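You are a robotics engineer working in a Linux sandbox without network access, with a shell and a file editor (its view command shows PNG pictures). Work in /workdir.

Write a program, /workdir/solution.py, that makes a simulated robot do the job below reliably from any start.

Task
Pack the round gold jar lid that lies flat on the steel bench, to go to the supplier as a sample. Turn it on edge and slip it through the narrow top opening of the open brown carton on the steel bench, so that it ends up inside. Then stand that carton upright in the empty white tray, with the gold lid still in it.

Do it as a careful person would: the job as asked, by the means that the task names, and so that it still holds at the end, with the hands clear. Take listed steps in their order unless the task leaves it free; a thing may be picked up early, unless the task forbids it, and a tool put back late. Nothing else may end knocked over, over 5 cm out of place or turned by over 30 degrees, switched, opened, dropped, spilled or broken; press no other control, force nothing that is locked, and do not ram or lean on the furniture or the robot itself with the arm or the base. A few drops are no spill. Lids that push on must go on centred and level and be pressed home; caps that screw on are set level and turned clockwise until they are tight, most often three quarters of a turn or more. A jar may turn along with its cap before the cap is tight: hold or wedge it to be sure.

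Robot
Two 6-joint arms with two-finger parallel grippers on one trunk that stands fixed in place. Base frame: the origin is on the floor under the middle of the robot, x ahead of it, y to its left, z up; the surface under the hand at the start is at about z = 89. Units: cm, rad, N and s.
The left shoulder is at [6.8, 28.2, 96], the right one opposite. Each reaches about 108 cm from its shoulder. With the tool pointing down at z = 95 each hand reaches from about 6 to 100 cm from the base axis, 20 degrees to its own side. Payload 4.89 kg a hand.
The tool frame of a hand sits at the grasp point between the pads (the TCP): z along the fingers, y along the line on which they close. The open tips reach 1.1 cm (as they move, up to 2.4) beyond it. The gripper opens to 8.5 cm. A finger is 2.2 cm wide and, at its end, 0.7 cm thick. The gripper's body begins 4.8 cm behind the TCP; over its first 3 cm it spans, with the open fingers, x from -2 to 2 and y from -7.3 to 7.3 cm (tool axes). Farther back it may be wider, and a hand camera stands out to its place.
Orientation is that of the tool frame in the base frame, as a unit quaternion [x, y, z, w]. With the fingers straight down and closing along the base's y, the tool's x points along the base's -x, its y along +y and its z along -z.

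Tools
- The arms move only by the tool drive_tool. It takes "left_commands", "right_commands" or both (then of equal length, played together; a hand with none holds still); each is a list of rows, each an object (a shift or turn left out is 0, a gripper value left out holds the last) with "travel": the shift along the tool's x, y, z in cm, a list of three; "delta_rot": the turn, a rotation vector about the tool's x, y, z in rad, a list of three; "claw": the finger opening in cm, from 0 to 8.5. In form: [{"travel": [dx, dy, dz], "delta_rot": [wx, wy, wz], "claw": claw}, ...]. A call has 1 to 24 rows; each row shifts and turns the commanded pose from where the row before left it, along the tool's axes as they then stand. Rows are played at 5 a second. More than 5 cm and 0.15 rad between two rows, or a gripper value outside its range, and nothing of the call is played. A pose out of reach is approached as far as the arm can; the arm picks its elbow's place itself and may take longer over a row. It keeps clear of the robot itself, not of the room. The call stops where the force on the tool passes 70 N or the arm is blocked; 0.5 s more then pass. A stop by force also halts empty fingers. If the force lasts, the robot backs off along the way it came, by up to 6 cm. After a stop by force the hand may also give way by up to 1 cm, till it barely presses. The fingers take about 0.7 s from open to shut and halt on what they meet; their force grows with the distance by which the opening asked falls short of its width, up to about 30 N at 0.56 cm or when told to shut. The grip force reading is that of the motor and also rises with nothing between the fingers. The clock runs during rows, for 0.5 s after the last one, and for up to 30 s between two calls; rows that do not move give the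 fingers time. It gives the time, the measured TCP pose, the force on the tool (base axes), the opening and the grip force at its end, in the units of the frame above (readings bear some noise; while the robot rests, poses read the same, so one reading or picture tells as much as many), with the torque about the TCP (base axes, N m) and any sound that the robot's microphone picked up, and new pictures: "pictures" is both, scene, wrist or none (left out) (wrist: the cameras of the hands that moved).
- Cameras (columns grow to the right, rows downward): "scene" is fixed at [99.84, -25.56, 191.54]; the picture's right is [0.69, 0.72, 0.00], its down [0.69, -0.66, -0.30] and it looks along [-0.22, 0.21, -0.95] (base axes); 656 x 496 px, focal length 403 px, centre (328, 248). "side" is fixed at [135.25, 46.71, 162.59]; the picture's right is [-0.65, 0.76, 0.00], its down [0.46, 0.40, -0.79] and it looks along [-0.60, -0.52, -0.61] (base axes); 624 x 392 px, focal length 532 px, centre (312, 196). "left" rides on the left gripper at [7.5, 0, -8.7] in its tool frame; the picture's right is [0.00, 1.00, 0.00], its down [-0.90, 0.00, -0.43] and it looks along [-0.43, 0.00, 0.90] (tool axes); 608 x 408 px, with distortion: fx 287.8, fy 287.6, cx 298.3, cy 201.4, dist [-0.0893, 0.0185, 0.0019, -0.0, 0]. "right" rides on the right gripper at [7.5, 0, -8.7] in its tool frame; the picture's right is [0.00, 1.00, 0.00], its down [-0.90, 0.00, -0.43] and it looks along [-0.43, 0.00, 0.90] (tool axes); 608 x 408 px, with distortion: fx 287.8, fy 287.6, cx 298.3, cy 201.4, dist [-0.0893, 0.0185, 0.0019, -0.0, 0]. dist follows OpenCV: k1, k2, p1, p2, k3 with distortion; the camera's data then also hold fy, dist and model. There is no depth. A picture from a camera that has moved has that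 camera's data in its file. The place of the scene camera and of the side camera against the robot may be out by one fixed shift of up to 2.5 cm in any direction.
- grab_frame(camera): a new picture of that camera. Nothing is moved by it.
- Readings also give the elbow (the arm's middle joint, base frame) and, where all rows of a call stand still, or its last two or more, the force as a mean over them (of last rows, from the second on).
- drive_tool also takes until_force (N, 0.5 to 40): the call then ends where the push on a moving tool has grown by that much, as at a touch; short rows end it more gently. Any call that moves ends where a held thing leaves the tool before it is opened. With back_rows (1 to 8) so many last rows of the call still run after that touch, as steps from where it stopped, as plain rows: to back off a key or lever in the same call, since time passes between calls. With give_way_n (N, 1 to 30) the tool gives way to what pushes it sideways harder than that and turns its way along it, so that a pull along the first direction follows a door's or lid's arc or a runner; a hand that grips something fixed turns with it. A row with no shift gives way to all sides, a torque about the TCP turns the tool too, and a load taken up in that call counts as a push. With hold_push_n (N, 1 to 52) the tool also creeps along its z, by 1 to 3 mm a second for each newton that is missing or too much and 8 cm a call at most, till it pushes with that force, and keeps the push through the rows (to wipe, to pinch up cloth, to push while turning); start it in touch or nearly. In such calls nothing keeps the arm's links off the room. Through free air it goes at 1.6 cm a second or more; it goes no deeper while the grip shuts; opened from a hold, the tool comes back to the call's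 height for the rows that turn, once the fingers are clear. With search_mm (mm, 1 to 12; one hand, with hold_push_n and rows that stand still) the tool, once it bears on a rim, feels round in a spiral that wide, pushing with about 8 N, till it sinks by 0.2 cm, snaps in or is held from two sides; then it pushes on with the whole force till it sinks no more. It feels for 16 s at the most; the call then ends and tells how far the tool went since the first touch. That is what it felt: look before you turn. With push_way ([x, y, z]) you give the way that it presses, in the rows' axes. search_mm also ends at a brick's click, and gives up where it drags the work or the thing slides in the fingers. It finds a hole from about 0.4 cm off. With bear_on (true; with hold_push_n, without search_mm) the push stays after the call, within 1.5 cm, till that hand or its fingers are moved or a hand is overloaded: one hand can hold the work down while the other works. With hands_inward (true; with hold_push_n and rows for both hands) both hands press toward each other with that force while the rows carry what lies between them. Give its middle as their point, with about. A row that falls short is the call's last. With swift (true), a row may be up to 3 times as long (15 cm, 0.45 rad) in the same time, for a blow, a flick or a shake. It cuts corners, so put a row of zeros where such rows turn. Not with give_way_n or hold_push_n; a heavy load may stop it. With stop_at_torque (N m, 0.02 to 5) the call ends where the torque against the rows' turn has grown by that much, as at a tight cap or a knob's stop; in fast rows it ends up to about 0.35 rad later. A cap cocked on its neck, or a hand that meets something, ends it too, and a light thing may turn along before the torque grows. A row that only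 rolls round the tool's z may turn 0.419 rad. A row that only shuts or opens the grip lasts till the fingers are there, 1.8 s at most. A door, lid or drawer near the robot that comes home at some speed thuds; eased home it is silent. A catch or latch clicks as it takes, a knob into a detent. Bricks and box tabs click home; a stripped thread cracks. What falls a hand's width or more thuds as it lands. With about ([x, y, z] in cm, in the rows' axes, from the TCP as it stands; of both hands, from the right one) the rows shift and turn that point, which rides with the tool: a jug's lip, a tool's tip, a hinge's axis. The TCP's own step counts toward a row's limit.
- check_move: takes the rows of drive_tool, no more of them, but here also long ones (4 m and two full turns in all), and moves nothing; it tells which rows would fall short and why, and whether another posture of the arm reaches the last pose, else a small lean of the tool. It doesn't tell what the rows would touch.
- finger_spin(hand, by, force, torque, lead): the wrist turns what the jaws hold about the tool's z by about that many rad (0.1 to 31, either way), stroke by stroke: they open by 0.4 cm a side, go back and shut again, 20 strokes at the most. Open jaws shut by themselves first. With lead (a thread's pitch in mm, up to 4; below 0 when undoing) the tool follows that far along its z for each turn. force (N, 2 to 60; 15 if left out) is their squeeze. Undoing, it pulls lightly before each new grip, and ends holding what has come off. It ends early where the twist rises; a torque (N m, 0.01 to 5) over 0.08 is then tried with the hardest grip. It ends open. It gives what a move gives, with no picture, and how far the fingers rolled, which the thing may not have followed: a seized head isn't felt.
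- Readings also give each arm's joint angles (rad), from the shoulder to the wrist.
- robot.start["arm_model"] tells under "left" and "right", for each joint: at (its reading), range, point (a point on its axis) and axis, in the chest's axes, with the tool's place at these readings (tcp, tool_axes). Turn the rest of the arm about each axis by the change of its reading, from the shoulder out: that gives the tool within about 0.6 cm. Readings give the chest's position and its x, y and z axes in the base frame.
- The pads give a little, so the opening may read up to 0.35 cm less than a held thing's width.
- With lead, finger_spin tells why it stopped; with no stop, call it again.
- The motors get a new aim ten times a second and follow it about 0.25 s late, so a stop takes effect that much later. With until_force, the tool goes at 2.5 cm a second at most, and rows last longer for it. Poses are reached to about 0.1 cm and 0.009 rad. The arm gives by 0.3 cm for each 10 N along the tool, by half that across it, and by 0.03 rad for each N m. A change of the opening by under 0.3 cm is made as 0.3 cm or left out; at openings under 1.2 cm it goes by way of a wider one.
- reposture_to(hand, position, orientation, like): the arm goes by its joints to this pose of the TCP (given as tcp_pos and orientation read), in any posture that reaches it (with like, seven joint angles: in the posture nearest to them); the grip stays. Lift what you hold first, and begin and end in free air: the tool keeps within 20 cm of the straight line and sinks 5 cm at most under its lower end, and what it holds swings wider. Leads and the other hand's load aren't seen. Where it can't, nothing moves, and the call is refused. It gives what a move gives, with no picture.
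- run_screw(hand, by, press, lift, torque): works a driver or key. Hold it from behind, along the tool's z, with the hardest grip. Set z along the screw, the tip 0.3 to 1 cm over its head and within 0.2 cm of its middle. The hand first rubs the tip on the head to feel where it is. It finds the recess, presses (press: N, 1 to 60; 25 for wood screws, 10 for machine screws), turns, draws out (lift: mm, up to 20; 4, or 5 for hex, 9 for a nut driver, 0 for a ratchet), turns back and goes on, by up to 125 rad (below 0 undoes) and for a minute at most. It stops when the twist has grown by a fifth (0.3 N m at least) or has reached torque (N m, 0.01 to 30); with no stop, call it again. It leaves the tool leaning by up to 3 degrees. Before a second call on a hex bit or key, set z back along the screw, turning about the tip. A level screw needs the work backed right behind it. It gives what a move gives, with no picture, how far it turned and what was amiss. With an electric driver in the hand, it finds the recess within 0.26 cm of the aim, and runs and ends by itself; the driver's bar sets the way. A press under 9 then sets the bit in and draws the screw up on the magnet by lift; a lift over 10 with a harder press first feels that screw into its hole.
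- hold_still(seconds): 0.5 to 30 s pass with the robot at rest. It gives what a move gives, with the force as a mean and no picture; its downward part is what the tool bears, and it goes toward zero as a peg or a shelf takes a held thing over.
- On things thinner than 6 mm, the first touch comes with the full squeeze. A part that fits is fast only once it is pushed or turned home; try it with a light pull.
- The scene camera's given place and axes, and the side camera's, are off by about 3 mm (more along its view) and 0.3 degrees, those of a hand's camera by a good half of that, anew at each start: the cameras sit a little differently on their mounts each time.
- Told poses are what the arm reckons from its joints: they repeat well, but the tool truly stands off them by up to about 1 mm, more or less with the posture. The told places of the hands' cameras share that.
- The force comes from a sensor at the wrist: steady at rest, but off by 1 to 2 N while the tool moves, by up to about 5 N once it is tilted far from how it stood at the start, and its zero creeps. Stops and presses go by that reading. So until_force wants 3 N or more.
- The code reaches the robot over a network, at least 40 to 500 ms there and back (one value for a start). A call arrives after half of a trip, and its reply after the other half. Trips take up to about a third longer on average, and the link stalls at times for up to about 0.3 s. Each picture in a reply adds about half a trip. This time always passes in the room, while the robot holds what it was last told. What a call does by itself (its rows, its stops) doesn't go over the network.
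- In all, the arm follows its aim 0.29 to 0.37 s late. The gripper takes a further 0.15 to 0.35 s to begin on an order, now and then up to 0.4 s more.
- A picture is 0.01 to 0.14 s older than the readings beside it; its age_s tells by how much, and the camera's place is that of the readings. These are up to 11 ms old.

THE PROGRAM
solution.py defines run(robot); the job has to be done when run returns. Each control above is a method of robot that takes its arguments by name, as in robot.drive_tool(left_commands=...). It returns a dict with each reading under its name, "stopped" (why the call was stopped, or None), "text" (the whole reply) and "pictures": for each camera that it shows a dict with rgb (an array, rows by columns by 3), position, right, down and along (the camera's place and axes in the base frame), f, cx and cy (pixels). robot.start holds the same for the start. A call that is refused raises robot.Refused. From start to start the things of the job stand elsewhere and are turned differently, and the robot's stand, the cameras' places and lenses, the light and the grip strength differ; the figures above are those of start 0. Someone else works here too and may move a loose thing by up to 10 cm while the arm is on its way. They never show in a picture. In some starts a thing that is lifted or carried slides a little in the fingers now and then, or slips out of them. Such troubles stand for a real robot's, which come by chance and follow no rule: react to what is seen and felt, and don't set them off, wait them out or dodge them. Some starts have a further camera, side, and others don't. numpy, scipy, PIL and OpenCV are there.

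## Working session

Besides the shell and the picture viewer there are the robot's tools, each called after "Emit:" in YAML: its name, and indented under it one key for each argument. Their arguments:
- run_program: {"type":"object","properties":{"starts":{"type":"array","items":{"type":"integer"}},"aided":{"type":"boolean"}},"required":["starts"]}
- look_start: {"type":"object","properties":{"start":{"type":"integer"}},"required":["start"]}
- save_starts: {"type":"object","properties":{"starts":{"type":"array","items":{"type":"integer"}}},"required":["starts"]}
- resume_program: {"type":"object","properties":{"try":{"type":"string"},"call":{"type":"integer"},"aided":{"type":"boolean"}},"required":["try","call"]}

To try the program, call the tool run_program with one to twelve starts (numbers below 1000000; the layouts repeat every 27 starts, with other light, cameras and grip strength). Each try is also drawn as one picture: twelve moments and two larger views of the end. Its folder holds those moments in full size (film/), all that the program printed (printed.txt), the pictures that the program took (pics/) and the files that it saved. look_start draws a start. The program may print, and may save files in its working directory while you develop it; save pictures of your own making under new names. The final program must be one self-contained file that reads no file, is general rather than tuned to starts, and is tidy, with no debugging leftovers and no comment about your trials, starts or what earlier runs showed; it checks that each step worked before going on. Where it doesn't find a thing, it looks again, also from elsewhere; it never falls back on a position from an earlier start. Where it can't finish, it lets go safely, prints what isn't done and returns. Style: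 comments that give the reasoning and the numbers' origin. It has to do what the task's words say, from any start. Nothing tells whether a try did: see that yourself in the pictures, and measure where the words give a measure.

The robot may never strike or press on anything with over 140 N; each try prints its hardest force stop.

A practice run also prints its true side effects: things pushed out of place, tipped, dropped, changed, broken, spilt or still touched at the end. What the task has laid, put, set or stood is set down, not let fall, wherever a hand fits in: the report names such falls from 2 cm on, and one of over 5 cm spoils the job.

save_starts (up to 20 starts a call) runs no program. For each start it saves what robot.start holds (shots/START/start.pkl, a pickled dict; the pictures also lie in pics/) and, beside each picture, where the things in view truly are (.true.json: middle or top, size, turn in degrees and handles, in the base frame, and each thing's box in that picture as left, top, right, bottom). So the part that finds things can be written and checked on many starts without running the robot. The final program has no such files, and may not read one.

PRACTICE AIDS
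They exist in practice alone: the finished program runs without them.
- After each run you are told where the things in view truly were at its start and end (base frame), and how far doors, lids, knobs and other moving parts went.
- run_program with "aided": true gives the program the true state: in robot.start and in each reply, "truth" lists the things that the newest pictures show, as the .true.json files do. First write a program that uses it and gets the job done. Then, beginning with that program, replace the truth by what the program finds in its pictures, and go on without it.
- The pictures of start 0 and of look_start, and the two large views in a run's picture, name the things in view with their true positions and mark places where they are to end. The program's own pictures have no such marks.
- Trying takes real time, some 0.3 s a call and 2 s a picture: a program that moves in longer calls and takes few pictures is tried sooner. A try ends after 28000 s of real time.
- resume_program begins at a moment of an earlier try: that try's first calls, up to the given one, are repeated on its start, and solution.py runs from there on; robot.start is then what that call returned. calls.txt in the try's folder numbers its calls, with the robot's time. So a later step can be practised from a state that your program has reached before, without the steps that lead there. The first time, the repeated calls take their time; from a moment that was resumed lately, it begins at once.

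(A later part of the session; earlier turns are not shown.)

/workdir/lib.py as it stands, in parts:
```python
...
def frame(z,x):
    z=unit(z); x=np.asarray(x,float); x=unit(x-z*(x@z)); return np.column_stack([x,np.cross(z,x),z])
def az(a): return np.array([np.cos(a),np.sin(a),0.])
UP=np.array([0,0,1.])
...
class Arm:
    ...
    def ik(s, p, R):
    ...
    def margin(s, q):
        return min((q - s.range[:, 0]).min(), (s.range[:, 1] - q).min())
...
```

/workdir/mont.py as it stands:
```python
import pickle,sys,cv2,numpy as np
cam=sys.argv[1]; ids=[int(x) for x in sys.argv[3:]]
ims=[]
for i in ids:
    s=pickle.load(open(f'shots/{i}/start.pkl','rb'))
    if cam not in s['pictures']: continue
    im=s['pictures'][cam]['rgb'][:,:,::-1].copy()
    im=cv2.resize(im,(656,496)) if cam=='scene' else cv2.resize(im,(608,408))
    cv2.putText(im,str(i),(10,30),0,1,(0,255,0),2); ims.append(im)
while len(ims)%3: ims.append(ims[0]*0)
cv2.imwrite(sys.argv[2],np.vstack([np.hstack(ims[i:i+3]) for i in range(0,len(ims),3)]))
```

Emit:
run_program:
  starts: [7]
  aided: true

```text
start 7: the program ran to its end; ended at 68 s after 47 calls; force stops 0; side effects: none; picture: runs/005_start7/film.png
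truly, at the start (base frame, cm): lid middle [71.2, 20.0, 89.7], turned -90.0 degrees; box top [65.1, -3.2, 89.4], turned -89.0 degrees; soap box middle [65.1, -3.2, 94.0], turned -89.0 degrees; white drying tray top [91.7, -21.5, 89.4], turned 122.0 degrees; soap box flap middle [68.6, -3.1, 100.7], turned to 135.0 degrees (shut 0.0, open 135.0); batch card middle [69.0, -36.0, 89.0], turned -87.0 degrees
truly, at the end (base frame, cm): 
truly, parts that move: soap box flap turns from 0 (shut) to 135 (open) degrees: 135 at the start, 135 to 135 on the way, 135 at the end; soap cutter handle turns from 0 (shut) to 74 (open) degrees: 74 at the start, 74 to 74 on the way, 74 at the end
1.25  1.29  0.69  1.03] [0.58 0.39 1.43 2.34 1.9  0.51] margin 1.07
 min z 103.9117664737516
left swing err [ 2.82 14.43 -6.7 ] 1.1822 stopped in row 7 (left hand): the held thing left the tool; the commanded pose is now the measured one 22.2 3.96 False
left go [ 63.7   -3.22 103.89] err [-0.02  0.03  0.03] 0.0029 F [0.7, -0.7, -1.0] open 3.96 0.0 q [0.59, 0.419, 0.0, 1.574, 2.515, 1.906, 0.517] None t 25.8
left go [ 63.7   -3.22 100.89] err [-0.   -0.05 -0.02] 0.0031 F [0.1, -0.7, -0.5] open 3.96 0.1 q [0.592, 0.452, 0.0, 1.613, 2.585, 1.908, 0.518] None t 28.6
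{}
left claw 5.0 4.96 0.1 [0.5, -0.3, -0.3] None None
None
left claw 3.0 2.96 0.1 [0.4, -0.3, -0.4] None None
left go [ 65.1  -3.2 111. ] err [-0.03  0.05 -0.04] 0.008 F [0.4, -0.3, -0.8] open 2.96 0.1 q [0.576, 0.386, 0.0, 1.428, 2.334, 1.895, 0.508] None t 35.2
swing [0.58 0.39 1.43 2.33 1.89 0.51] [-0.13 -0.03  1.51  1.48  1.57 -0.13] margin 1.35
 min z 110.96
left swing err [ 0.07  0.09 -0.13] 0.0117 None 38.6 2.96 False
swing [ 0.09 -0.08  1.6   1.52  1.57  0.09] [0.39 0.5  1.13 1.63 1.57 0.37] margin 1.09
 min z 107.0
right swing err [-0.02 -0.13  0.07] 0.0032 None 41.7 8.52 False
right go [65.1 -3.2 97. ] err [ 0.02  0.08 -0.04] 0.0021 F [-0.3, -0.2, 0.3] open 8.52 0.0 q [0.391, 0.543, 0.0, 1.318, 1.859, 1.571, 0.372] None t 47.8
right claw 7.7 7.72 0.1 [0.0, -0.2, 0.7] None None
right claw 7.35 7.4 0.1 [0.1, -0.4, 0.7] None None
right claw 7.0 7.32 8.5 [-0.4, -0.6, 3.7] None None
right claw 6.6 7.28 18.0 [0.1, -0.7, 4.2] None None
right go [ 65.1  -3.2 103. ] err [-0.02  0.06 -0.13] 0.0021 F [0.4, 0.1, -0.4] open 7.24 17.8 q [0.391, 0.51, 0.0, 1.215, 1.723, 1.571, 0.374] None t 56.9
right go [ 86.7 -21.5 102.4] err [-0.01 -0.09  0.11] 0.0021 F [0.2, 0.4, 0.0] open 7.24 18.0 q [0.086, 0.897, 0.0, 0.565, 1.463, 1.571, 0.068] None t 59.3
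right go [ 86.7 -21.5  96.4] err [-0.1   0.02  1.05] 0.0021 F [0.0, 0.8, 1.1] open 7.24 17.8 q [0.087, 0.887, 0.0, 0.714, 1.6, 1.571, 0.07] stopped in row 7 (right hand): the force on the tool changed by as much as was asked; the commanded pose now lies on the row's line, as far along as the tool got t 62.9
right claw 8.5 8.52 0.0 [0.1, 0.6, 0.9] None None
right go [ 86.7 -21.5 102.4] err [-0.03 -0.06  0.  ] 0.0021 F [0.2, 0.2, -0.8] open 8.52 0.2 q [0.086, 0.892, 0.0, 0.581, 1.475, 1.571, 0.068] None t 66.3
right go [ 81.7 -21.5 109.4] err [ 0.08  0.06 -0.05] 0.004 F [0.3, 0.1, -0.5] open 8.52 0.0 q [0.094, 0.737, 0.0, 0.679, 1.419, 1.571, 0.075] None t 67.8
```

View /workdir/runs/005_start7/film.png

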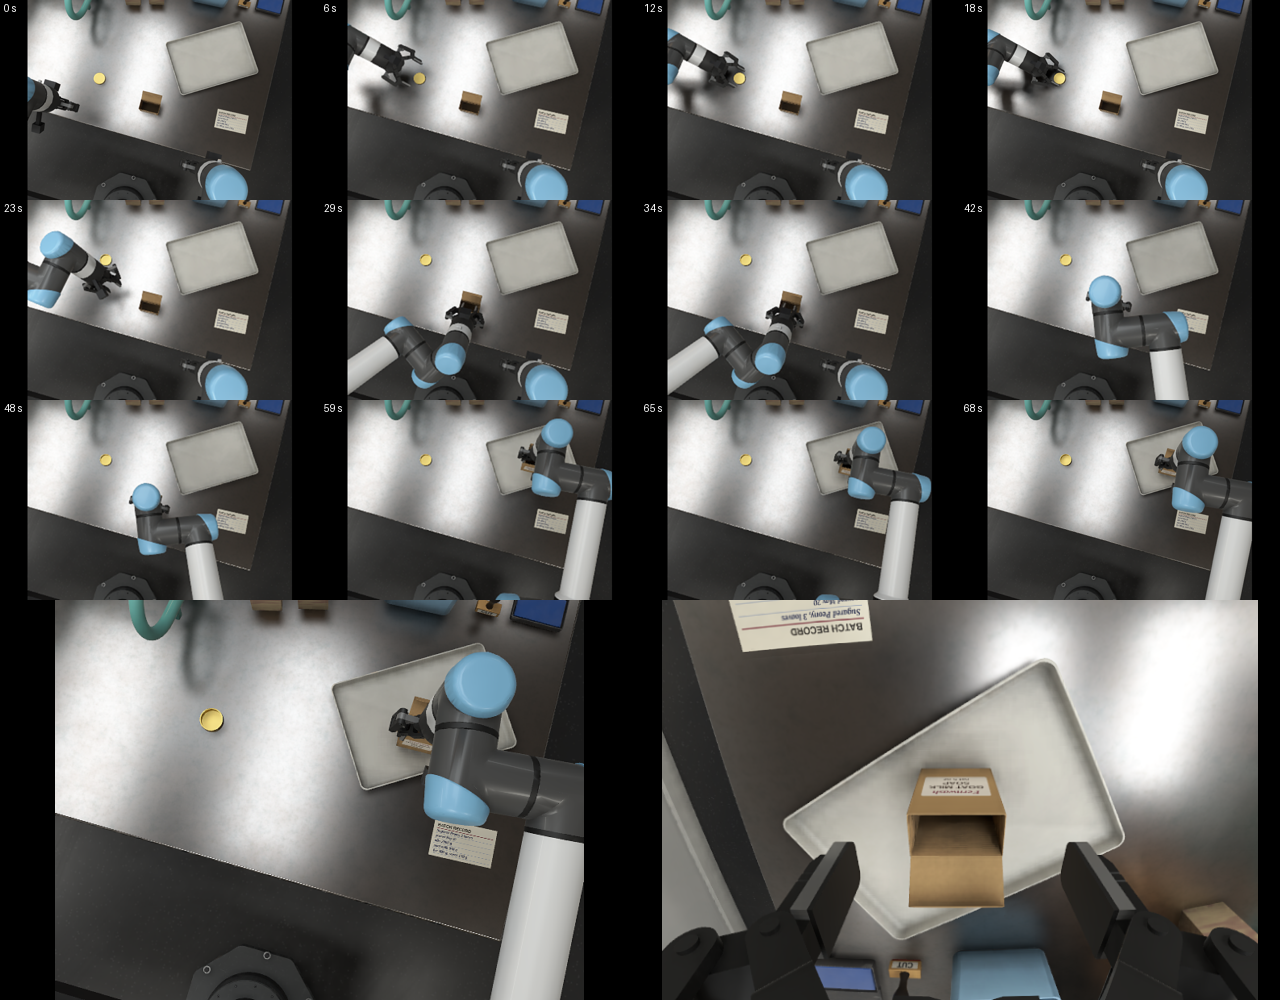

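```bash
cd /workdir; head -16 runs/005_start7/printed.txt | cut -c1-250; ls runs/005_start7/film
```

```text
swing [0.09 0.08 1.56 1.64 1.57 0.09] [-0.16  0.54  1.41  1.51  0.69  1.03] margin 1.38
 min z 99.7
left swing err [-0.04  0.03  0.04] 0.0039 None 3.4 8.52 False
left go [71.2 20.  99.7] err [ 0.07 -0.05 -0.06] 0.0055 F [0.2, -0.7, -0.8] open 8.52 0.0 q [-0.161, 0.543, 0.0, 1.414, 1.52, 0.682, 1.031] None t 4.8
left go [71.2 20.  99.7] err [-0.07  0.03  0.05] 0.0039 F [-0.1, -0.7, -1.5] open 8.52 0.1 q [-0.161, 0.543, 0.0, 1.408, 1.506, 0.686, 1.019] None t 5.9
[71.13 20.03 99.74]
[71.13 20.03 99.74]
left go [71.34 20.81 91.57] err [-0.    0.09  0.03] 0.0036 F [0.2, -1.0, -0.6] open 6.52 0.1 q [-0.173, 0.632, 0.0, 1.485, 1.66, 0.691, 1.002] None t 12.2
left go [71.34 20.81 90.57] err [-0.   -0.01  0.33] 0.0096 F [-0.2, -0.7, 0.7] open 6.52 0.0 q [-0.171, 0.637, 0.0, 1.499, 1.695, 0.695, 1.023] stopped in row 2 (left hand): the force on the tool changed by as much as was asked; the commanded pose no
time: 14.5
left_tcp_pos: [71.34, 20.8, 90.9]
left_orientation: [-0.574, 0.678, -0.295, -0.352]
left_wrist_force: [-0.2, -0.7, 0.7]
left_moment: [-0.05, -0.01, -0.07]
left_opening: 6.52
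left_grasp_force: 0.0
00_0s.png
01_6s.png
02_12s.png
03_18s.png
04_23s.png
05_29s.png
06_34s.png
07_42s.png
08_48s.png
09_59s.png
10_65s.png
11_68s.png
```

Emit:
run_program:
  starts: [7,34,61]
  aided: true

```text
start 7: the program ran to its end; ended at 69 s after 47 calls; force stops 0; side effects: none; picture: runs/006_start7/film.png
truly, at the start (base frame, cm): lid middle [71.2, 20.0, 89.7], turned -90.0 degrees; box top [65.1, -3.2, 89.4], turned -89.0 degrees; soap box middle [65.1, -3.2, 94.0], turned -89.0 degrees; white drying tray top [91.7, -21.5, 89.4], turned 122.0 degrees; soap box flap middle [68.6, -3.1, 100.7], turned to 135.0 degrees (shut 0.0, open 135.0); batch card middle [69.0, -36.0, 89.0], turned -87.0 degrees
truly, at the end (base frame, cm): box top [86.6, -21.6, 89.8], turned -89.0 degrees; soap box middle [86.6, -21.6, 94.4], turned -89.0 degrees; white drying tray top [91.7, -21.5, 89.4], turned 122.0 degrees; soap box flap middle [90.1, -21.6, 101.1], turned to 135.0 degrees (shut 0.0, open 135.0); drying tray middle [91.7, -21.5, 90.1], turned 122.0 degrees; batch card middle [69.0, -36.0, 89.0], turned -87.0 degrees; rubber stamp middle [118.2, -29.0, 92.6], turned -90.0 degrees; scrap tub middle [121.2, -14.0, 93.0], turned -87.0 degrees
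truly, parts that move: soap box flap turns from 0 (shut) to 135 (open) degrees: 135 at the start, 135 to 135 on the way, 135 at the end; soap cutter handle turns from 0 (shut) to 74 (open) degrees: 74 at the start, 74 to 74 on the way, 74 at the end
1.5, 89.4], 'size': [31.8, 21.8], 'yaw': 122.0}, 'soap box flap': {'name': 'soap box flap', 'centre': [68.6, -3.1, 100.7], 'handles': [[69.5, -3.1, 101.4]], 'moves': 'turns', 'axis': [-0.02, 1.0, 0.0], 'pivot': [67.0, -3.2, 99.0], 'now': 135.0, 'shut_open': [0.0, 135.0]}, 'batch card': {'name': 'batch card', 'centre': [69.0, -36.0, 89.0], 'size': [12.7, 7.6, 0.0], 'yaw': -87.0, 'tilt': 0, 'foot_top_z': [89.0, 89.0]}, 'drying tray': {'name': 'drying tray', 'centre': [91.7, -21.5, 90.1], 'size': [33.0, 23.0, 2.2], 'yaw': 122.0, 'tilt': 0, 'foot_top_z': [89.0, 91.2]}}
left claw 5.0 5.08 0.1 [0.8, -0.5, -0.6] None None
thud
left claw 3.0 2.96 0.1 [0.8, -0.3, -1.0] None None
left go [ 65.1  -3.2 111. ] err [-0.03  0.01 -0.08] 0.0038 F [0.4, -0.7, -1.9] open 2.96 0.1 q [0.578, 0.387, 0.0, 1.431, 2.342, 1.899, 0.504] None t 35.4
swing [0.58 0.39 1.43 2.34 1.9  0.5 ] [-0.13 -0.03  1.51  1.48  1.57 -0.13] margin 1.35
 min z 110.92
left swing err [-0.16  0.04 -0.06] 0.0082 None 38.8 2.96 False
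swing [ 0.09 -0.08  1.6   1.52  1.57  0.09] [0.39 0.5  1.13 1.63 1.57 0.37] margin 1.09
 min z 107.0
right swing err [ 0.02 -0.06  0.06] 0.0021 None 42.0 8.52 False
right go [65.1 -3.2 97. ] err [-0.03  0.03 -0.05] 0.0021 F [0.2, 0.0, 0.7] open 8.52 0.1 q [0.391, 0.541, 0.0, 1.319, 1.859, 1.571, 0.374] None t 48.2
right claw 7.7 7.72 0.1 [0.4, -0.3, 0.7] None None
right claw 7.35 7.44 0.0 [0.3, -0.3, 0.6] None None
right claw 7.0 7.32 8.1 [-0.1, -0.6, 3.1] None None
right claw 6.6 7.28 16.0 [0.3, -0.8, 3.5] None None
right go [ 65.1  -3.2 103. ] err [-0.01  0.04 -0.11] 0.004 F [0.5, 0.4, -0.5] open 7.28 16.0 q [0.391, 0.51, 0.0, 1.213, 1.721, 1.571, 0.372] None t 58.4
right go [ 86.7 -21.5 102.4] err [-0.03 -0.06  0.09] 0.0021 F [0.1, 0.3, 0.0] open 7.24 16.2 q [0.087, 0.897, 0.0, 0.567, 1.463, 1.571, 0.068] None t 61.0
right go [ 86.7 -21.5  96.4] err [ 0.01 -0.04  1.75] 0.0021 F [-0.1, 0.5, 0.5] open 7.24 16.0 q [0.087, 0.89, 0.0, 0.689, 1.578, 1.571, 0.068] stopped in row 6 (right hand): the force on the tool changed by as much as was asked; the commanded pose now lies on the row's line, as far along as the tool got t 64.3
right claw 8.5 8.52 0.0 [0.2, 0.5, 0.2] None None
right go [ 86.7 -21.5 102.4] err [ 0.    0.03 -0.02] 0.0063 F [0.1, -0.1, -0.1] open 8.52 0.2 q [0.087, 0.89, 0.0, 0.586, 1.48, 1.569, 0.07] None t 67.7
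right go [ 81.7 -21.5 109.4] err [-0.03  0.04 -0.01] 0.0021 F [0.2, 0.2, 0.1] open 8.52 0.1 q [0.094, 0.738, 0.0, 0.675, 1.412, 1.571, 0.075] None t 69.2

start 34: the program ran to its end; ended at 59 s after 47 calls; force stops 0; side effects: none; picture: runs/006_start34/film.png
truly, at the start (base frame, cm): lid middle [71.2, 20.0, 89.7], turned -90.0 degrees; box top [65.1, -3.2, 89.4], turned -89.0 degrees; soap box middle [65.1, -3.2, 94.0], turned -89.0 degrees; white drying tray top [91.7, -21.5, 89.4], turned 122.0 degrees; batch card middle [69.0, -36.0, 89.0], turned -87.0 degrees; soap box flap middle [68.6, -3.1, 100.7], turned to 135.0 degrees (shut 0.0, open 135.0); drying tray middle [91.7, -21.5, 90.1], turned 122.0 degrees
truly, at the end (base frame, cm): lid middle [86.9, -22.5, 92.2], turned 91.0 degrees; box top [86.6, -21.6, 89.8], turned -89.0 degrees; soap box middle [86.6, -21.6, 94.4], turned -89.0 degrees; white drying tray top [91.7, -21.5, 89.4], turned 122.0 degrees; soap box flap middle [90.0, -21.5, 101.1], turned to 135.0 degrees (shut 0.0, open 135.0); drying tray middle [91.7, -21.5, 90.1], turned 122.0 degrees; batch card middle [69.0, -36.0, 89.0], turned -87.0 degrees; rubber stamp middle [118.2, -29.0, 92.6], turned -90.0 degrees; scrap tub middle [121.2, -14.0, 93.0], turned -87.0 degrees
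truly, parts that move: soap box flap turns from 0 (shut) to 135 (open) degrees: 135 at the start, 135 to 135 on the way, 135 at the end; soap cutter handle turns from 0 (shut) to 74 (open) degrees: 74 at the start, 74 to 74 on the way, 74 at the end; eleventh wire peg turns from 0 (shut) to 360 (open) degrees: -0 at the start, -0 to -0 on the way, -0 at the end; tenth wire peg turns from 0 (shut) to 360 (open) degrees: -0 at the start, -0 to -0 on the way, -0 at the end; ninth wire peg turns from 0 (shut) to 360 (open) degrees: 0 at the start, 0 to 0 on the way, 0 at the end; eighth wire peg turns from 0 (shut) to 360 (open) degrees: -0 at the start, -0 to -0 on the way, -0 at the end
1.7, -21.5, 89.4], 'size': [31.8, 21.8], 'yaw': 122.0}, 'soap box flap': {'name': 'soap box flap', 'centre': [68.6, -3.1, 100.7], 'handles': [[69.5, -3.1, 101.4]], 'moves': 'turns', 'axis': [-0.02, 1.0, 0.0], 'pivot': [67.0, -3.2, 99.0], 'now': 135.0, 'shut_open': [0.0, 135.0]}, 'batch card': {'name': 'batch card', 'centre': [69.0, -36.0, 89.0], 'size': [12.7, 7.6, 0.0], 'yaw': -87.0, 'tilt': 0, 'foot_top_z': [89.0, 89.0]}, 'drying tray': {'name': 'drying tray', 'centre': [91.7, -21.5, 90.1], 'size': [33.0, 23.0, 2.2], 'yaw': 122.0, 'tilt': 0, 'foot_top_z': [89.0, 91.2]}}
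left claw 5.0 5.04 0.0 [-0.6, -0.5, 3.8] None None
None
left claw 3.0 3.0 0.1 [-0.7, 0.0, 3.5] None None
left go [ 65.1  -3.2 111. ] err [ 0.02  0.   -0.03] 0.0018 F [-0.8, -0.5, 3.1] open 3.04 0.1 q [0.578, 0.387, 0.0, 1.429, 2.34, 1.899, 0.506] None t 30.6
swing [0.58 0.39 1.43 2.34 1.9  0.51] [-0.13 -0.03  1.51  1.48  1.57 -0.13] margin 1.35
 min z 110.97
left swing err [-0.02 -0.11  0.01] 0.0049 None 33.7 3.04 False
swing [0.01 0.15 1.41 1.56 1.57 0.01] [0.39 0.5  1.13 1.63 1.57 0.37] margin 1.09
 min z 107.0
right swing err [-0.02 -0.08  0.03] 0.0045 None 36.6 8.52 False
right go [65.1 -3.2 97. ] err [0.07 0.03 0.07] 0.0043 F [-0.2, -0.2, -0.2] open 8.52 0.1 q [0.391, 0.539, 0.0, 1.321, 1.866, 1.573, 0.374] None t 42.4
right claw 7.7 7.72 0.0 [0.1, -0.3, -0.1] None None
right claw 7.35 7.44 0.0 [-0.2, 0.1, -0.3] None None
right claw 7.0 7.32 8.4 [-0.2, 0.1, 2.6] None None
right claw 6.6 7.25 22.3 [0.2, 0.0, 2.4] None None
right go [ 65.1  -3.2 103. ] err [-0.05  0.04 -0.12] 0.0032 F [-0.1, 0.3, -0.3] open 7.2 22.3 q [0.391, 0.508, 0.0, 1.218, 1.726, 1.573, 0.375] None t 49.9
right go [ 86.7 -21.5 102.4] err [ 0.04 -0.01 -0.03] 0.006 F [0.0, 0.1, -0.2] open 7.2 21.7 q [0.087, 0.902, 0.0, 0.56, 1.457, 1.571, 0.068] None t 52.1
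right go [ 86.7 -21.5  96.4] err [ 0.04 -0.04  1.11] 0.0045 F [0.2, 0.1, 1.2] open 7.2 21.7 q [0.087, 0.887, 0.0, 0.714, 1.604, 1.573, 0.07] stopped in row 6 (right hand): the force on the tool changed by as much as was asked; the commanded pose now lies on the row's line, as far along as the tool got t 55.2
right claw 8.5 8.52 0.1 [0.1, -0.1, 0.2] None None
right go [ 86.7 -21.5 102.4] err [ 0.04 -0.03  0.02] 0.004 F [-0.3, -0.2, -0.1] open 8.52 0.1 q [0.087, 0.901, 0.0, 0.56, 1.457, 1.571, 0.07] None t 58.1
right go [ 81.7 -21.5 109.4] err [-0.06  0.01 -0.04] 0.0021 F [-0.2, 0.1, -0.5] open 8.52 0.1 q [0.093, 0.733, 0.0, 0.686, 1.419, 1.571, 0.075] None t 59.4

start 61: the program ran to its end; ended at 67 s after 47 calls; force stops 0; side effects: none; picture: runs/006_start61/film.png
truly, at the start (base frame, cm): lid middle [71.2, 20.0, 89.7], turned -90.0 degrees; box top [65.1, -3.2, 89.4], turned -89.0 degrees; soap box middle [65.1, -3.2, 94.0], turned -89.0 degrees; white drying tray top [91.7, -21.5, 89.4], turned 122.0 degrees; soap box flap middle [68.6, -3.1, 100.7], turned to 135.0 degrees (shut 0.0, open 135.0); batch card middle [69.0, -36.0, 89.0], turned -87.0 degrees
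truly, at the end (base frame, cm): lid middle [87.0, -22.1, 92.2], turned 91.0 degrees; box top [86.6, -21.4, 89.8], turned -89.0 degrees; soap box middle [86.6, -21.4, 94.4], turned -89.0 degrees; white drying tray top [91.7, -21.5, 89.4], turned 122.0 degrees; soap box flap middle [90.1, -21.4, 101.1], turned to 135.0 degrees (shut 0.0, open 135.0); drying tray middle [91.7, -21.5, 90.1], turned 122.0 degrees; batch card middle [69.0, -36.0, 89.0], turned -87.0 degrees; rubber stamp middle [118.2, -29.0, 92.6], turned -90.0 degrees; soap crumb middle [119.3, -11.5, 89.6], turned 70.0 degrees; scrap tub middle [121.2, -14.0, 93.0], turned -87.0 degrees
truly, parts that move: soap box flap turns from 0 (shut) to 135 (open) degrees: 135 at the start, 135 to 135 on the way, 135 at the end; soap cutter handle turns from 0 (shut) to 74 (open) degrees: 74 at the start, 74 to 74 on the way, 74 at the end; eleventh wire peg turns from 0 (shut) to 360 (open) degrees: -0 at the start, -0 to -0 on the way, -0 at the end; tenth wire peg turns from 0 (shut) to 360 (open) degrees: -0 at the start, -0 to -0 on the way, -0 at the end; ninth wire peg turns from 0 (shut) to 360 (open) degrees: 0 at the start, 0 to 0 on the way, 0 at the end
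4], 'size': [31.8, 21.8], 'yaw': 122.0}, 'soap box flap': {'name': 'soap box flap', 'centre': [68.6, -3.1, 100.7], 'handles': [[69.5, -3.1, 101.4]], 'moves': 'turns', 'axis': [-0.02, 1.0, 0.0], 'pivot': [67.0, -3.2, 99.0], 'now': 135.0, 'shut_open': [0.0, 135.0]}, 'batch card': {'name': 'batch card', 'centre': [69.0, -36.0, 89.0], 'size': [12.7, 7.6, 0.0], 'yaw': -87.0, 'tilt': 0, 'foot_top_z': [89.0, 89.0]}, 'drying tray': {'name': 'drying tray', 'centre': [91.7, -21.5, 90.1], 'size': [33.0, 23.0, 2.2], 'yaw': 122.0, 'tilt': 0, 'foot_top_z': [89.0, 91.2]}}
left claw 5.0 5.02 0.2 [-2.5, -0.9, -0.6] None None
None
left claw 3.0 3.0 0.0 [-2.9, -0.9, -0.6] None None
left go [ 65.1  -3.2 111. ] err [ 0.07  0.   -0.03] 0.0031 F [-3.1, -0.2, -1.0] open 3.0 0.1 q [0.578, 0.387, 0.0, 1.431, 2.346, 1.899, 0.504] None t 35.4
swing [0.58 0.39 1.43 2.35 1.9  0.5 ] [-0.13 -0.03  1.51  1.48  1.57 -0.13] margin 1.35
 min z 110.97
left swing err [-0.18 -0.04  0.01] 0.0072 None 38.9 3.0 False
swing [ 0.17 -0.    1.62  1.62  1.57  0.17] [0.39 0.5  1.13 1.63 1.57 0.37] margin 1.09
 min z 107.0
right swing err [ 0.   -0.2   0.01] 0.0025 None 41.8 8.51 False
right go [65.1 -3.2 97. ] err [-0.01  0.1  -0.02] 0.0025 F [-0.2, 0.1, 0.5] open 8.51 0.0 q [0.393, 0.543, 0.0, 1.319, 1.861, 1.573, 0.377] None t 47.8
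right claw 7.7 7.72 0.1 [-0.3, 0.3, 0.5] None None
right claw 7.35 7.42 0.1 [-0.2, 0.1, 0.3] None None
right claw 7.0 7.33 7.6 [-0.2, -0.2, 2.1] None None
right claw 6.6 7.23 18.2 [0.2, -0.4, 3.1] None None
right go [ 65.1  -3.2 103. ] err [ 0.04 -0.01 -0.1 ] 0.0025 F [0.2, -0.3, -0.6] open 7.19 18.4 q [0.391, 0.51, 0.0, 1.215, 1.723, 1.573, 0.375] None t 56.8
right go [ 86.7 -21.5 102.4] err [ 0.03  0.12 -0.07] 0.0063 F [-0.3, -0.5, -0.2] open 7.19 17.8 q [0.087, 0.895, 0.0, 0.576, 1.473, 1.566, 0.07] None t 59.4
right go [ 86.7 -21.5  96.4] err [0.04 0.02 2.05] 0.0063 F [-0.2, 0.3, 1.0] open 7.19 17.4 q [0.086, 0.887, 0.0, 0.689, 1.58, 1.566, 0.068] stopped in row 5 (right hand): the force on the tool changed by as much as was asked; the commanded pose now lies on the row's line, as far along as the tool got t 62.5
right claw 8.5 8.51 0.0 [-0.1, -0.1, 0.6] None None
right go [ 86.7 -21.5 102.4] err [ 0.    0.03 -0.1 ] 0.0072 F [-0.1, -0.1, -0.4] open 8.51 0.0 q [0.089, 0.902, 0.0, 0.56, 1.457, 1.574, 0.072] None t 65.5
right go [ 81.7 -21.5 109.4] err [ 0.   -0.05  0.1 ] 0.0045 F [0.0, -0.3, -0.3] open 8.51 0.1 q [0.093, 0.738, 0.0, 0.67, 1.407, 1.574, 0.075] None t 67.0
```

```bash
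cd /workdir; python3 - <<'E'
import json,glob
seen={}
for i in range(40):
    T={}
    for f in glob.glob(f'shots/{i}/pics/*.true.json'):
        for t in json.load(open(f))['things']: T[t['name']]=t
    if 'soap cutter handle' in T and i in(14,18,22,23,24,25): 
        t=T['soap cutter handle']; print(i,{k:t[k] for k in('centre','handles','pivot','axis')},T['batch card']['centre'],T['lid']['centre'])
    if i<27: seen[i]=(T['batch card']['centre'][:2],T['batch card']['yaw']) if 'batch card' in T else None
print(seen)
E
python3 mont.py side v/a.png 0 2 6 10 14 21
```

```text
14 {'centre': [91.5, 50.0, 104.9], 'handles': [[95.2, 50.0, 118.5]], 'pivot': [95.0, 50.0, 93.1], 'axis': [0.0, -1.0, 0.0]} [59.0, -36.0, 89.0] [67.9, 20.0, 89.7]
18 {'centre': [96.4, 50.0, 104.9], 'handles': [[100.1, 50.0, 118.5]], 'pivot': [100.0, 50.0, 93.1], 'axis': [0.0, -1.0, 0.0]} [64.0, -36.0, 89.0] [70.0, 25.2, 89.7]
22 {'centre': [91.5, 50.0, 104.9], 'handles': [[95.2, 50.0, 118.5]], 'pivot': [95.0, 50.0, 93.1], 'axis': [0.0, -1.0, 0.0]} [59.0, -36.0, 89.0] [61.8, 20.0, 89.7]Traceback (most recent call last):
  File "<stdin>", line 8, in <module>
KeyError: 'batch card'
```

View /workdir/v/a.png

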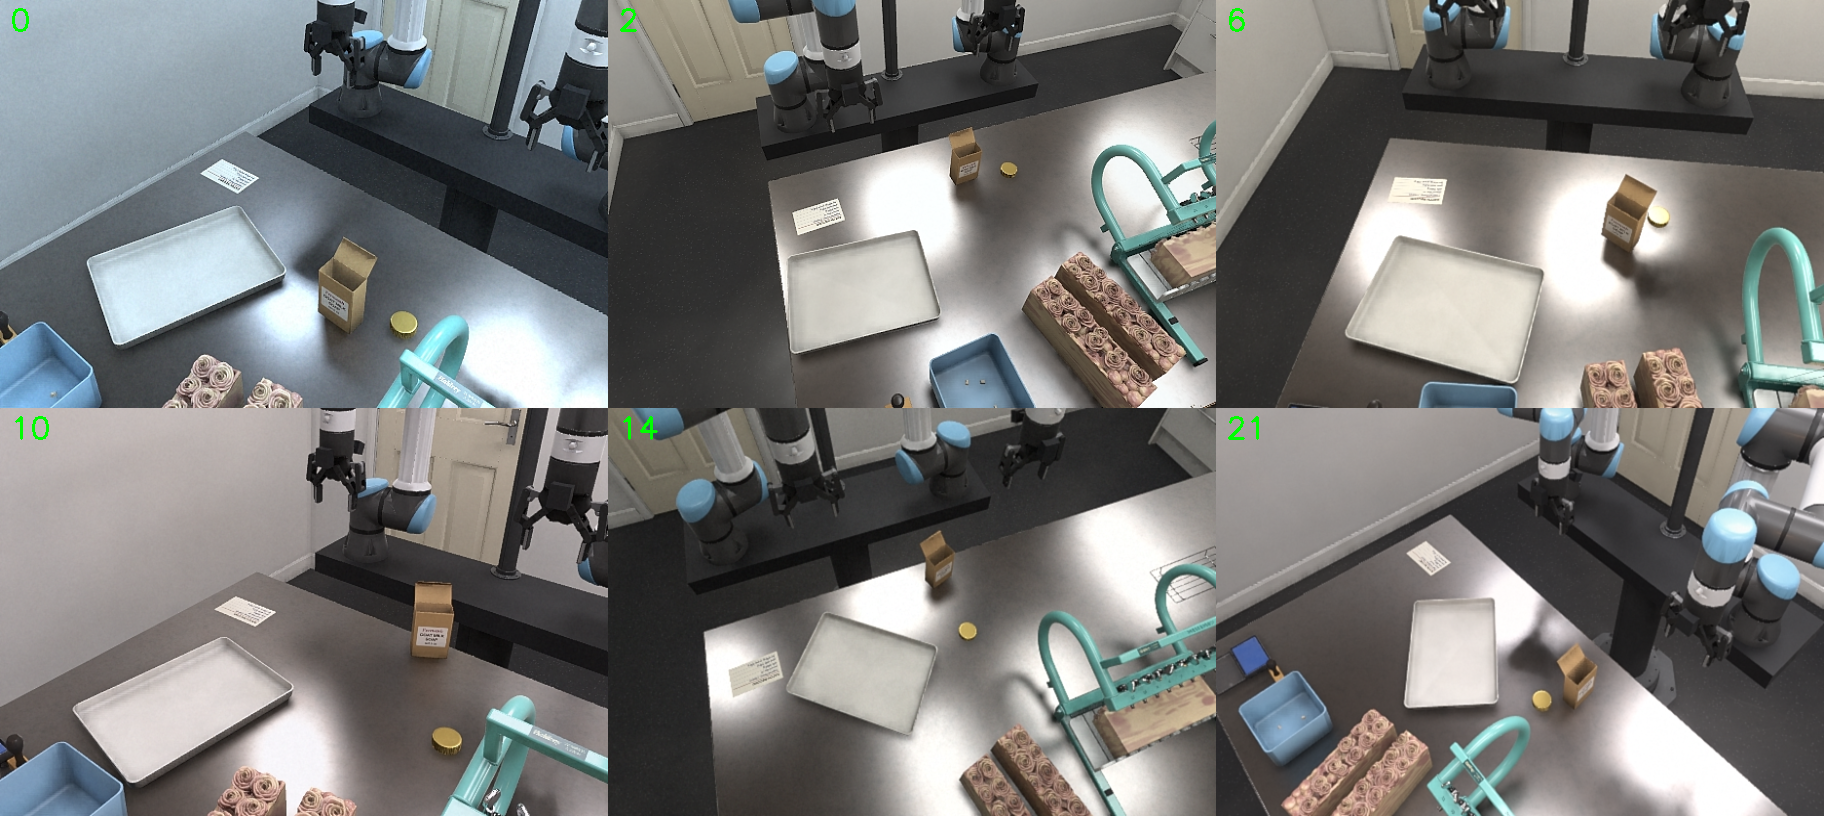

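```bash
cd /workdir; cat > data.py <<'E'
import json,glob,pickle,numpy as np,os
def load(i):
    T={}
    for f in glob.glob(f'/workdir/shots/{i}/pics/*.true.json'):
        for t in json.load(open(f))['things']: T[t['name']]=t
    return pickle.load(open(f'/workdir/shots/{i}/start.pkl','rb')),T
E
cat > carve.py <<'E'
from data import *; import cv2
X,Y,Z=np.meshgrid(np.arange(10,80,.7),np.arange(15,85,.7),np.arange(89,130,.7),indexing='ij'); G=np.stack([X,Y,Z],-1).reshape(-1,3)
hit=np.zeros(len(G)); n=np.zeros(len(G)); offs={}
for i in range(40):
    s,T=load(i)
    if 'batch card' not in T: continue
    cx=T['batch card']['centre'][0]; offs[i%27]=(cx,T['batch card']['centre'][1])
    for c in('scene','side'):
        p=s['pictures'][c]; h=cv2.cvtColor(p['rgb'],cv2.COLOR_RGB2HSV)
        m=((h[...,0]>68)&(h[...,0]<95)&(h[...,1]>60)&(h[...,2]>40)).astype(np.uint8); m=cv2.dilate(m,np.ones((5,5)))
        d=G+[cx,0,0]-p['position']; z=d@p['along']; u=(d@p['right']/z*p['f']+p['cx']).round().astype(int); v=(d@p['down']/z*p['f']+p['cy']).round().astype(int)
        ok=(u>=0)&(v>=0)&(u<m.shape[1])&(v<m.shape[0]); n+=ok; hit[ok]+=m[v[ok],u[ok]]
print(sorted(offs.items()))
P=G[(hit>0.8*n)&(n>8)]
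print(P.min(0),P.max(0))
for z in range(89,124,3):
    q=P[(P[:,2]>=z)&(P[:,2]<z+3)&(P[:,1]<45)]
    if len(q): print(z,'xmin rel card',q[:,0].min().round(1),'y of near part',q[q[:,0]<q[:,0].min()+3][:,1].min().round(1),q[q[:,0]<q[:,0].min()+3][:,1].max().round(1),'ymin',q[:,1].min().round(1))
q=P[P[:,1]>55]; print(q[q[:,0]<q[:,0].min()+3].mean(0))
E
python3 carve.py
```

```text
[(0, (69.0, -36.0)), (1, (64.0, -31.0)), (2, (59.0, -41.0)), (3, (69.0, -31.0)), (4, (64.0, -41.0)), (5, (64.0, -36.0)), (6, (64.0, -36.0)), (7, (69.0, -36.0)), (8, (59.0, -36.0)), (9, (64.0, -31.0)), (10, (69.0, -36.0)), (11, (69.0, -41.0)), (12, (69.0, -41.0)), (13, (64.0, -36.0)), (14, (59.0, -36.0)), (15, (64.0, -36.0)), (17, (59.0, -31.0)), (18, (64.0, -36.0)), (19, (64.0, -41.0)), (20, (64.0, -31.0)), (21, (69.0, -36.0)), (22, (59.0, -36.0)), (24, (59.0, -36.0)), (25, (69.0, -36.0)), (26, (64.0, -41.0))]
[17.  30.4 89. ] [ 60.4  84.3 121.9]
89 xmin rel card 33.8 y of near part 31.8 44.4 ymin 31.8
92 xmin rel card 33.8 y of near part 30.4 44.4 ymin 30.4
95 xmin rel card 34.5 y of near part 30.4 44.4 ymin 30.4
98 xmin rel card 35.2 y of near part 33.9 44.4 ymin 33.9
101 xmin rel card 33.8 y of near part 40.9 44.4 ymin 40.9
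104 xmin rel card 40.1 y of near part 40.2 44.4 ymin 40.2
107 xmin rel card 38.7 y of near part 36.0 44.4 ymin 36.0
110 xmin rel card 33.1 y of near part 32.5 34.6 ymin 31.1
113 xmin rel card 33.1 y of near part 33.2 33.2 ymin 31.1
116 xmin rel card 34.5 y of near part 33.2 44.4 ymin 33.2
119 xmin rel card 35.2 y of near part 32.5 44.4 ymin 32.5
[ 19.27331731  71.17163462 104.80889423]
```

```bash
cd /workdir; sed -i "s/d=G+\[cx,0,0\]/d=G+[cx,T['batch card']['centre'][1]+36,0]/; s/^print(sorted(offs.*//" carve.py; cat >> carve.py <<'E'
np.save('cutter.npy',P)
im=np.full((400,1000,3),255,np.uint8)
for p in P:
    cv2.circle(im,(int(p[0]*6),int(400-(p[2]-85)*6)),2,(0,0,0) if p[1]<40 else (200,200,200),-1) if p[1]<40 else None
    cv2.circle(im,(int(500+p[0]*5),int(400-(p[1]-10)*5)),2,(int((p[2]-89)*7),0,255-int((p[2]-89)*7)),-1)
cv2.imwrite('v/a.png',im)
E
python3 carve.py
```

```text
[17.7 29.7 89. ] [ 62.5  84.3 122.6]
89 xmin rel card 27.5 y of near part 33.2 36.7 ymin 31.1
92 xmin rel card 22.6 y of near part 33.2 35.3 ymin 29.7
95 xmin rel card 21.2 y of near part 31.8 35.3 ymin 29.7
98 xmin rel card 19.8 y of near part 31.1 34.6 ymin 29.7
101 xmin rel card 19.1 y of near part 30.4 34.6 ymin 30.4
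104 xmin rel card 19.1 y of near part 29.7 34.6 ymin 29.7
107 xmin rel card 19.1 y of near part 30.4 34.6 ymin 30.4
110 xmin rel card 19.8 y of near part 31.1 33.9 ymin 31.1
113 xmin rel card 22.6 y of near part 31.8 33.9 ymin 30.4
116 xmin rel card 26.8 y of near part 32.5 32.5 ymin 31.1
119 xmin rel card 35.2 y of near part 32.5 44.4 ymin 32.5
122 xmin rel card 35.9 y of near part 35.3 43.0 ymin 35.3
[ 19.6064  69.968  103.6968]
```

View /workdir/v/a.png

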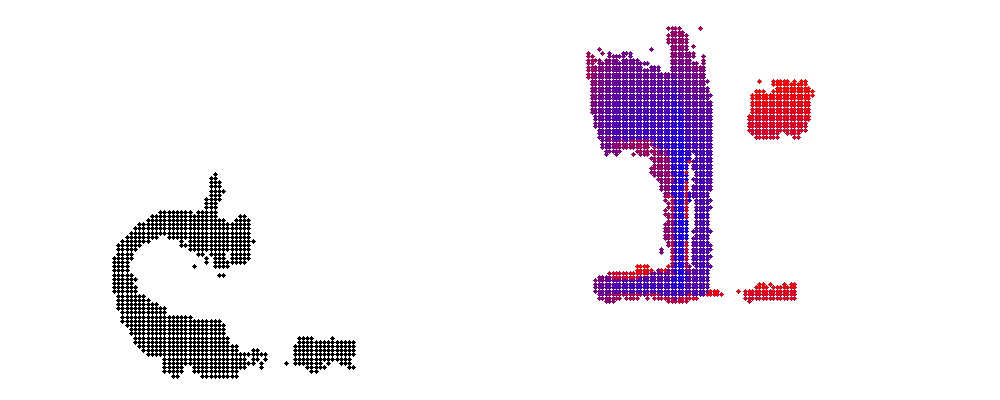

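```bash
cd /workdir; cat > t1.py <<'E'
from lib import *; from data import load
import json
def cam(f):
    c=json.load(open(f+'.json')); im=cv2.imread(f+'.png')
    K=np.array([[c['f'],0,c['cx']],[0,c.get('fy',c['f']),c['cy']],[0,0,1]])
    if 'dist' in c: im=cv2.undistort(im,K,np.array(c['dist'],float))
    Rm=np.array([c['right'],c['down'],c['along']]); return im,(lambda P:(lambda d:d[:,:2]/d[:,2:])((np.array(P)-c['position'])@Rm.T@K.T))
yaw=np.radians(-89); e1=az(yaw); e2=az(yaw+np.pi/2); c0=np.array([65.1,-3.2,89])
out=[]
for f in ['runs/003_start7/pics/034_left','runs/004_start7/pics/018_left','runs/004_start7/pics/021_left','runs/003_start7/pics/030_right','runs/003_start7/pics/014_side','runs/004_start7/pics/002_left']:
    im,pr=cam(f); S=4
    ctr=pr([c0+[0,0,8]+e2])[0]; h=75 if 'side' not in f else 50; S=300/h
    M=np.array([[S,0,300-S*ctr[0]],[0,S,300-S*ctr[1]]]); z=cv2.warpAffine(im,M,(600,600),flags=cv2.INTER_CUBIC)
    pts=[(sx*3.7,y,zz) for sx in(-1,1) for y,zz in((-1.95,10),(1.95,10),(-1.95,0),(1.95,0),(1.95+2.6,12.6),(1.95+2.6-.7,12.6+.7))]
    for p in pts:
        u=pr([c0+p[0]*e1+p[1]*e2+p[2]*UP])[0]; cv2.circle(z,tuple((M@[*u,1]).round().astype(int)),3,(0,0,255),-1)
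    out.append(z)
cv2.imwrite('v/a.png',np.vstack([np.hstack(out[:3]),np.hstack(out[3:])]))
for i in range(27):
    s,T=load(i); L=Arm(s,'left'); box=np.array(T['soap box']['centre']); back=az(np.radians(T['soap box']['yaw']+90))
    r=[]
    for side,tl in((-1,35),(-1,25),(-1,20),(1,25)):
        t=np.radians(tl); Ri=frame(-UP*np.cos(t)-side*back*np.sin(t),side*back)
        qs=[L.ik(box+[0,0,dz],Ri) for dz in(7,13)]
        r.append(-9 if any(q is None for q in qs) else round(min(L.margin(q) for q in qs),2))
    print(i,box[:2],T['soap box']['yaw'],[float(x) for x in r])
E
python3 t1.py
```

```text
0 [84.3 10.1] 89.0 [-9.0, -9.0, -9.0, 1.01]
1 [53.8 11.5] 84.0 [0.06, 0.08, 0.1, 0.83]
2 [59.1  1.7] 94.0 [0.27, 0.32, 0.35, 1.15]
3 [62.1  6. ] -122.0 [0.94, 1.07, 1.14, 0.06]
4 [77.4 -7.8] 41.0 [-9.0, -9.0, -9.0, 0.91]
5 [63.3  7.8] 20.0 [0.56, 0.64, 0.68, 1.16]
6 [72.2 11.3] 57.0 [-9.0, -9.0, 0.19, 1.27]
7 [65.1 -3.2] -89.0 [1.07, 1.17, 1.22, 0.19]
8 [48.6  1.9] 101.0 [0.41, 0.48, 0.51, 0.98]
9 [71.2 -5.6] 135.0 [0.26, 0.37, 0.42, 0.73]
10 [56.9  5.7] 122.0 [0.61, 0.7, 0.74, 1.01]
11 [77.2 -0.4] -5.0 [-9.0, -9.0, -9.0, 0.78]
12 [ 58.4 -14.9] 87.0 [-9.0, -9.0, 0.07, 1.13]
13 [54.5 22.3] -40.0 [0.82, 0.91, 0.94, 0.71]
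14 [48.9 19.3] 108.0 [0.25, 0.31, 0.33, 0.7]
15 [74.3  3. ] -98.0 [1.25, 1.25, 1.16, -9.0]
16 [46.9 30. ] 125.0 [0.27, 0.34, 0.37, 0.59]
17 [63.5 14.5] 124.0 [0.5, 0.58, 0.62, 1.04]
18 [56.3 32.2] -7.0 [0.79, 0.96, 1.01, 1.01]
19 [ 50.7 -15.4] 132.0 [1.04, 1.03, 1.03, 0.96]
20 [52.9 -0.7] -157.0 [0.89, 1.01, 1.08, 0.43]
21 [66.7 27.7] -175.0 [1.18, 1.22, 1.24, 0.98]
22 [54.9  1.5] 163.0 [1.17, 1.22, 1.25, 0.99]
23 [52.7 29. ] -151.0 [0.64, 0.72, 0.76, 0.77]
24 [48.6 20.6] -136.0 [0.5, 0.61, 0.68, 0.39]
25 [59.7  5.5] -113.0 [0.9, 1.03, 1.09, -0.08]
26 [ 67.9 -15.6] 138.0 [0.1, 0.11, 0.11, 0.19]
```

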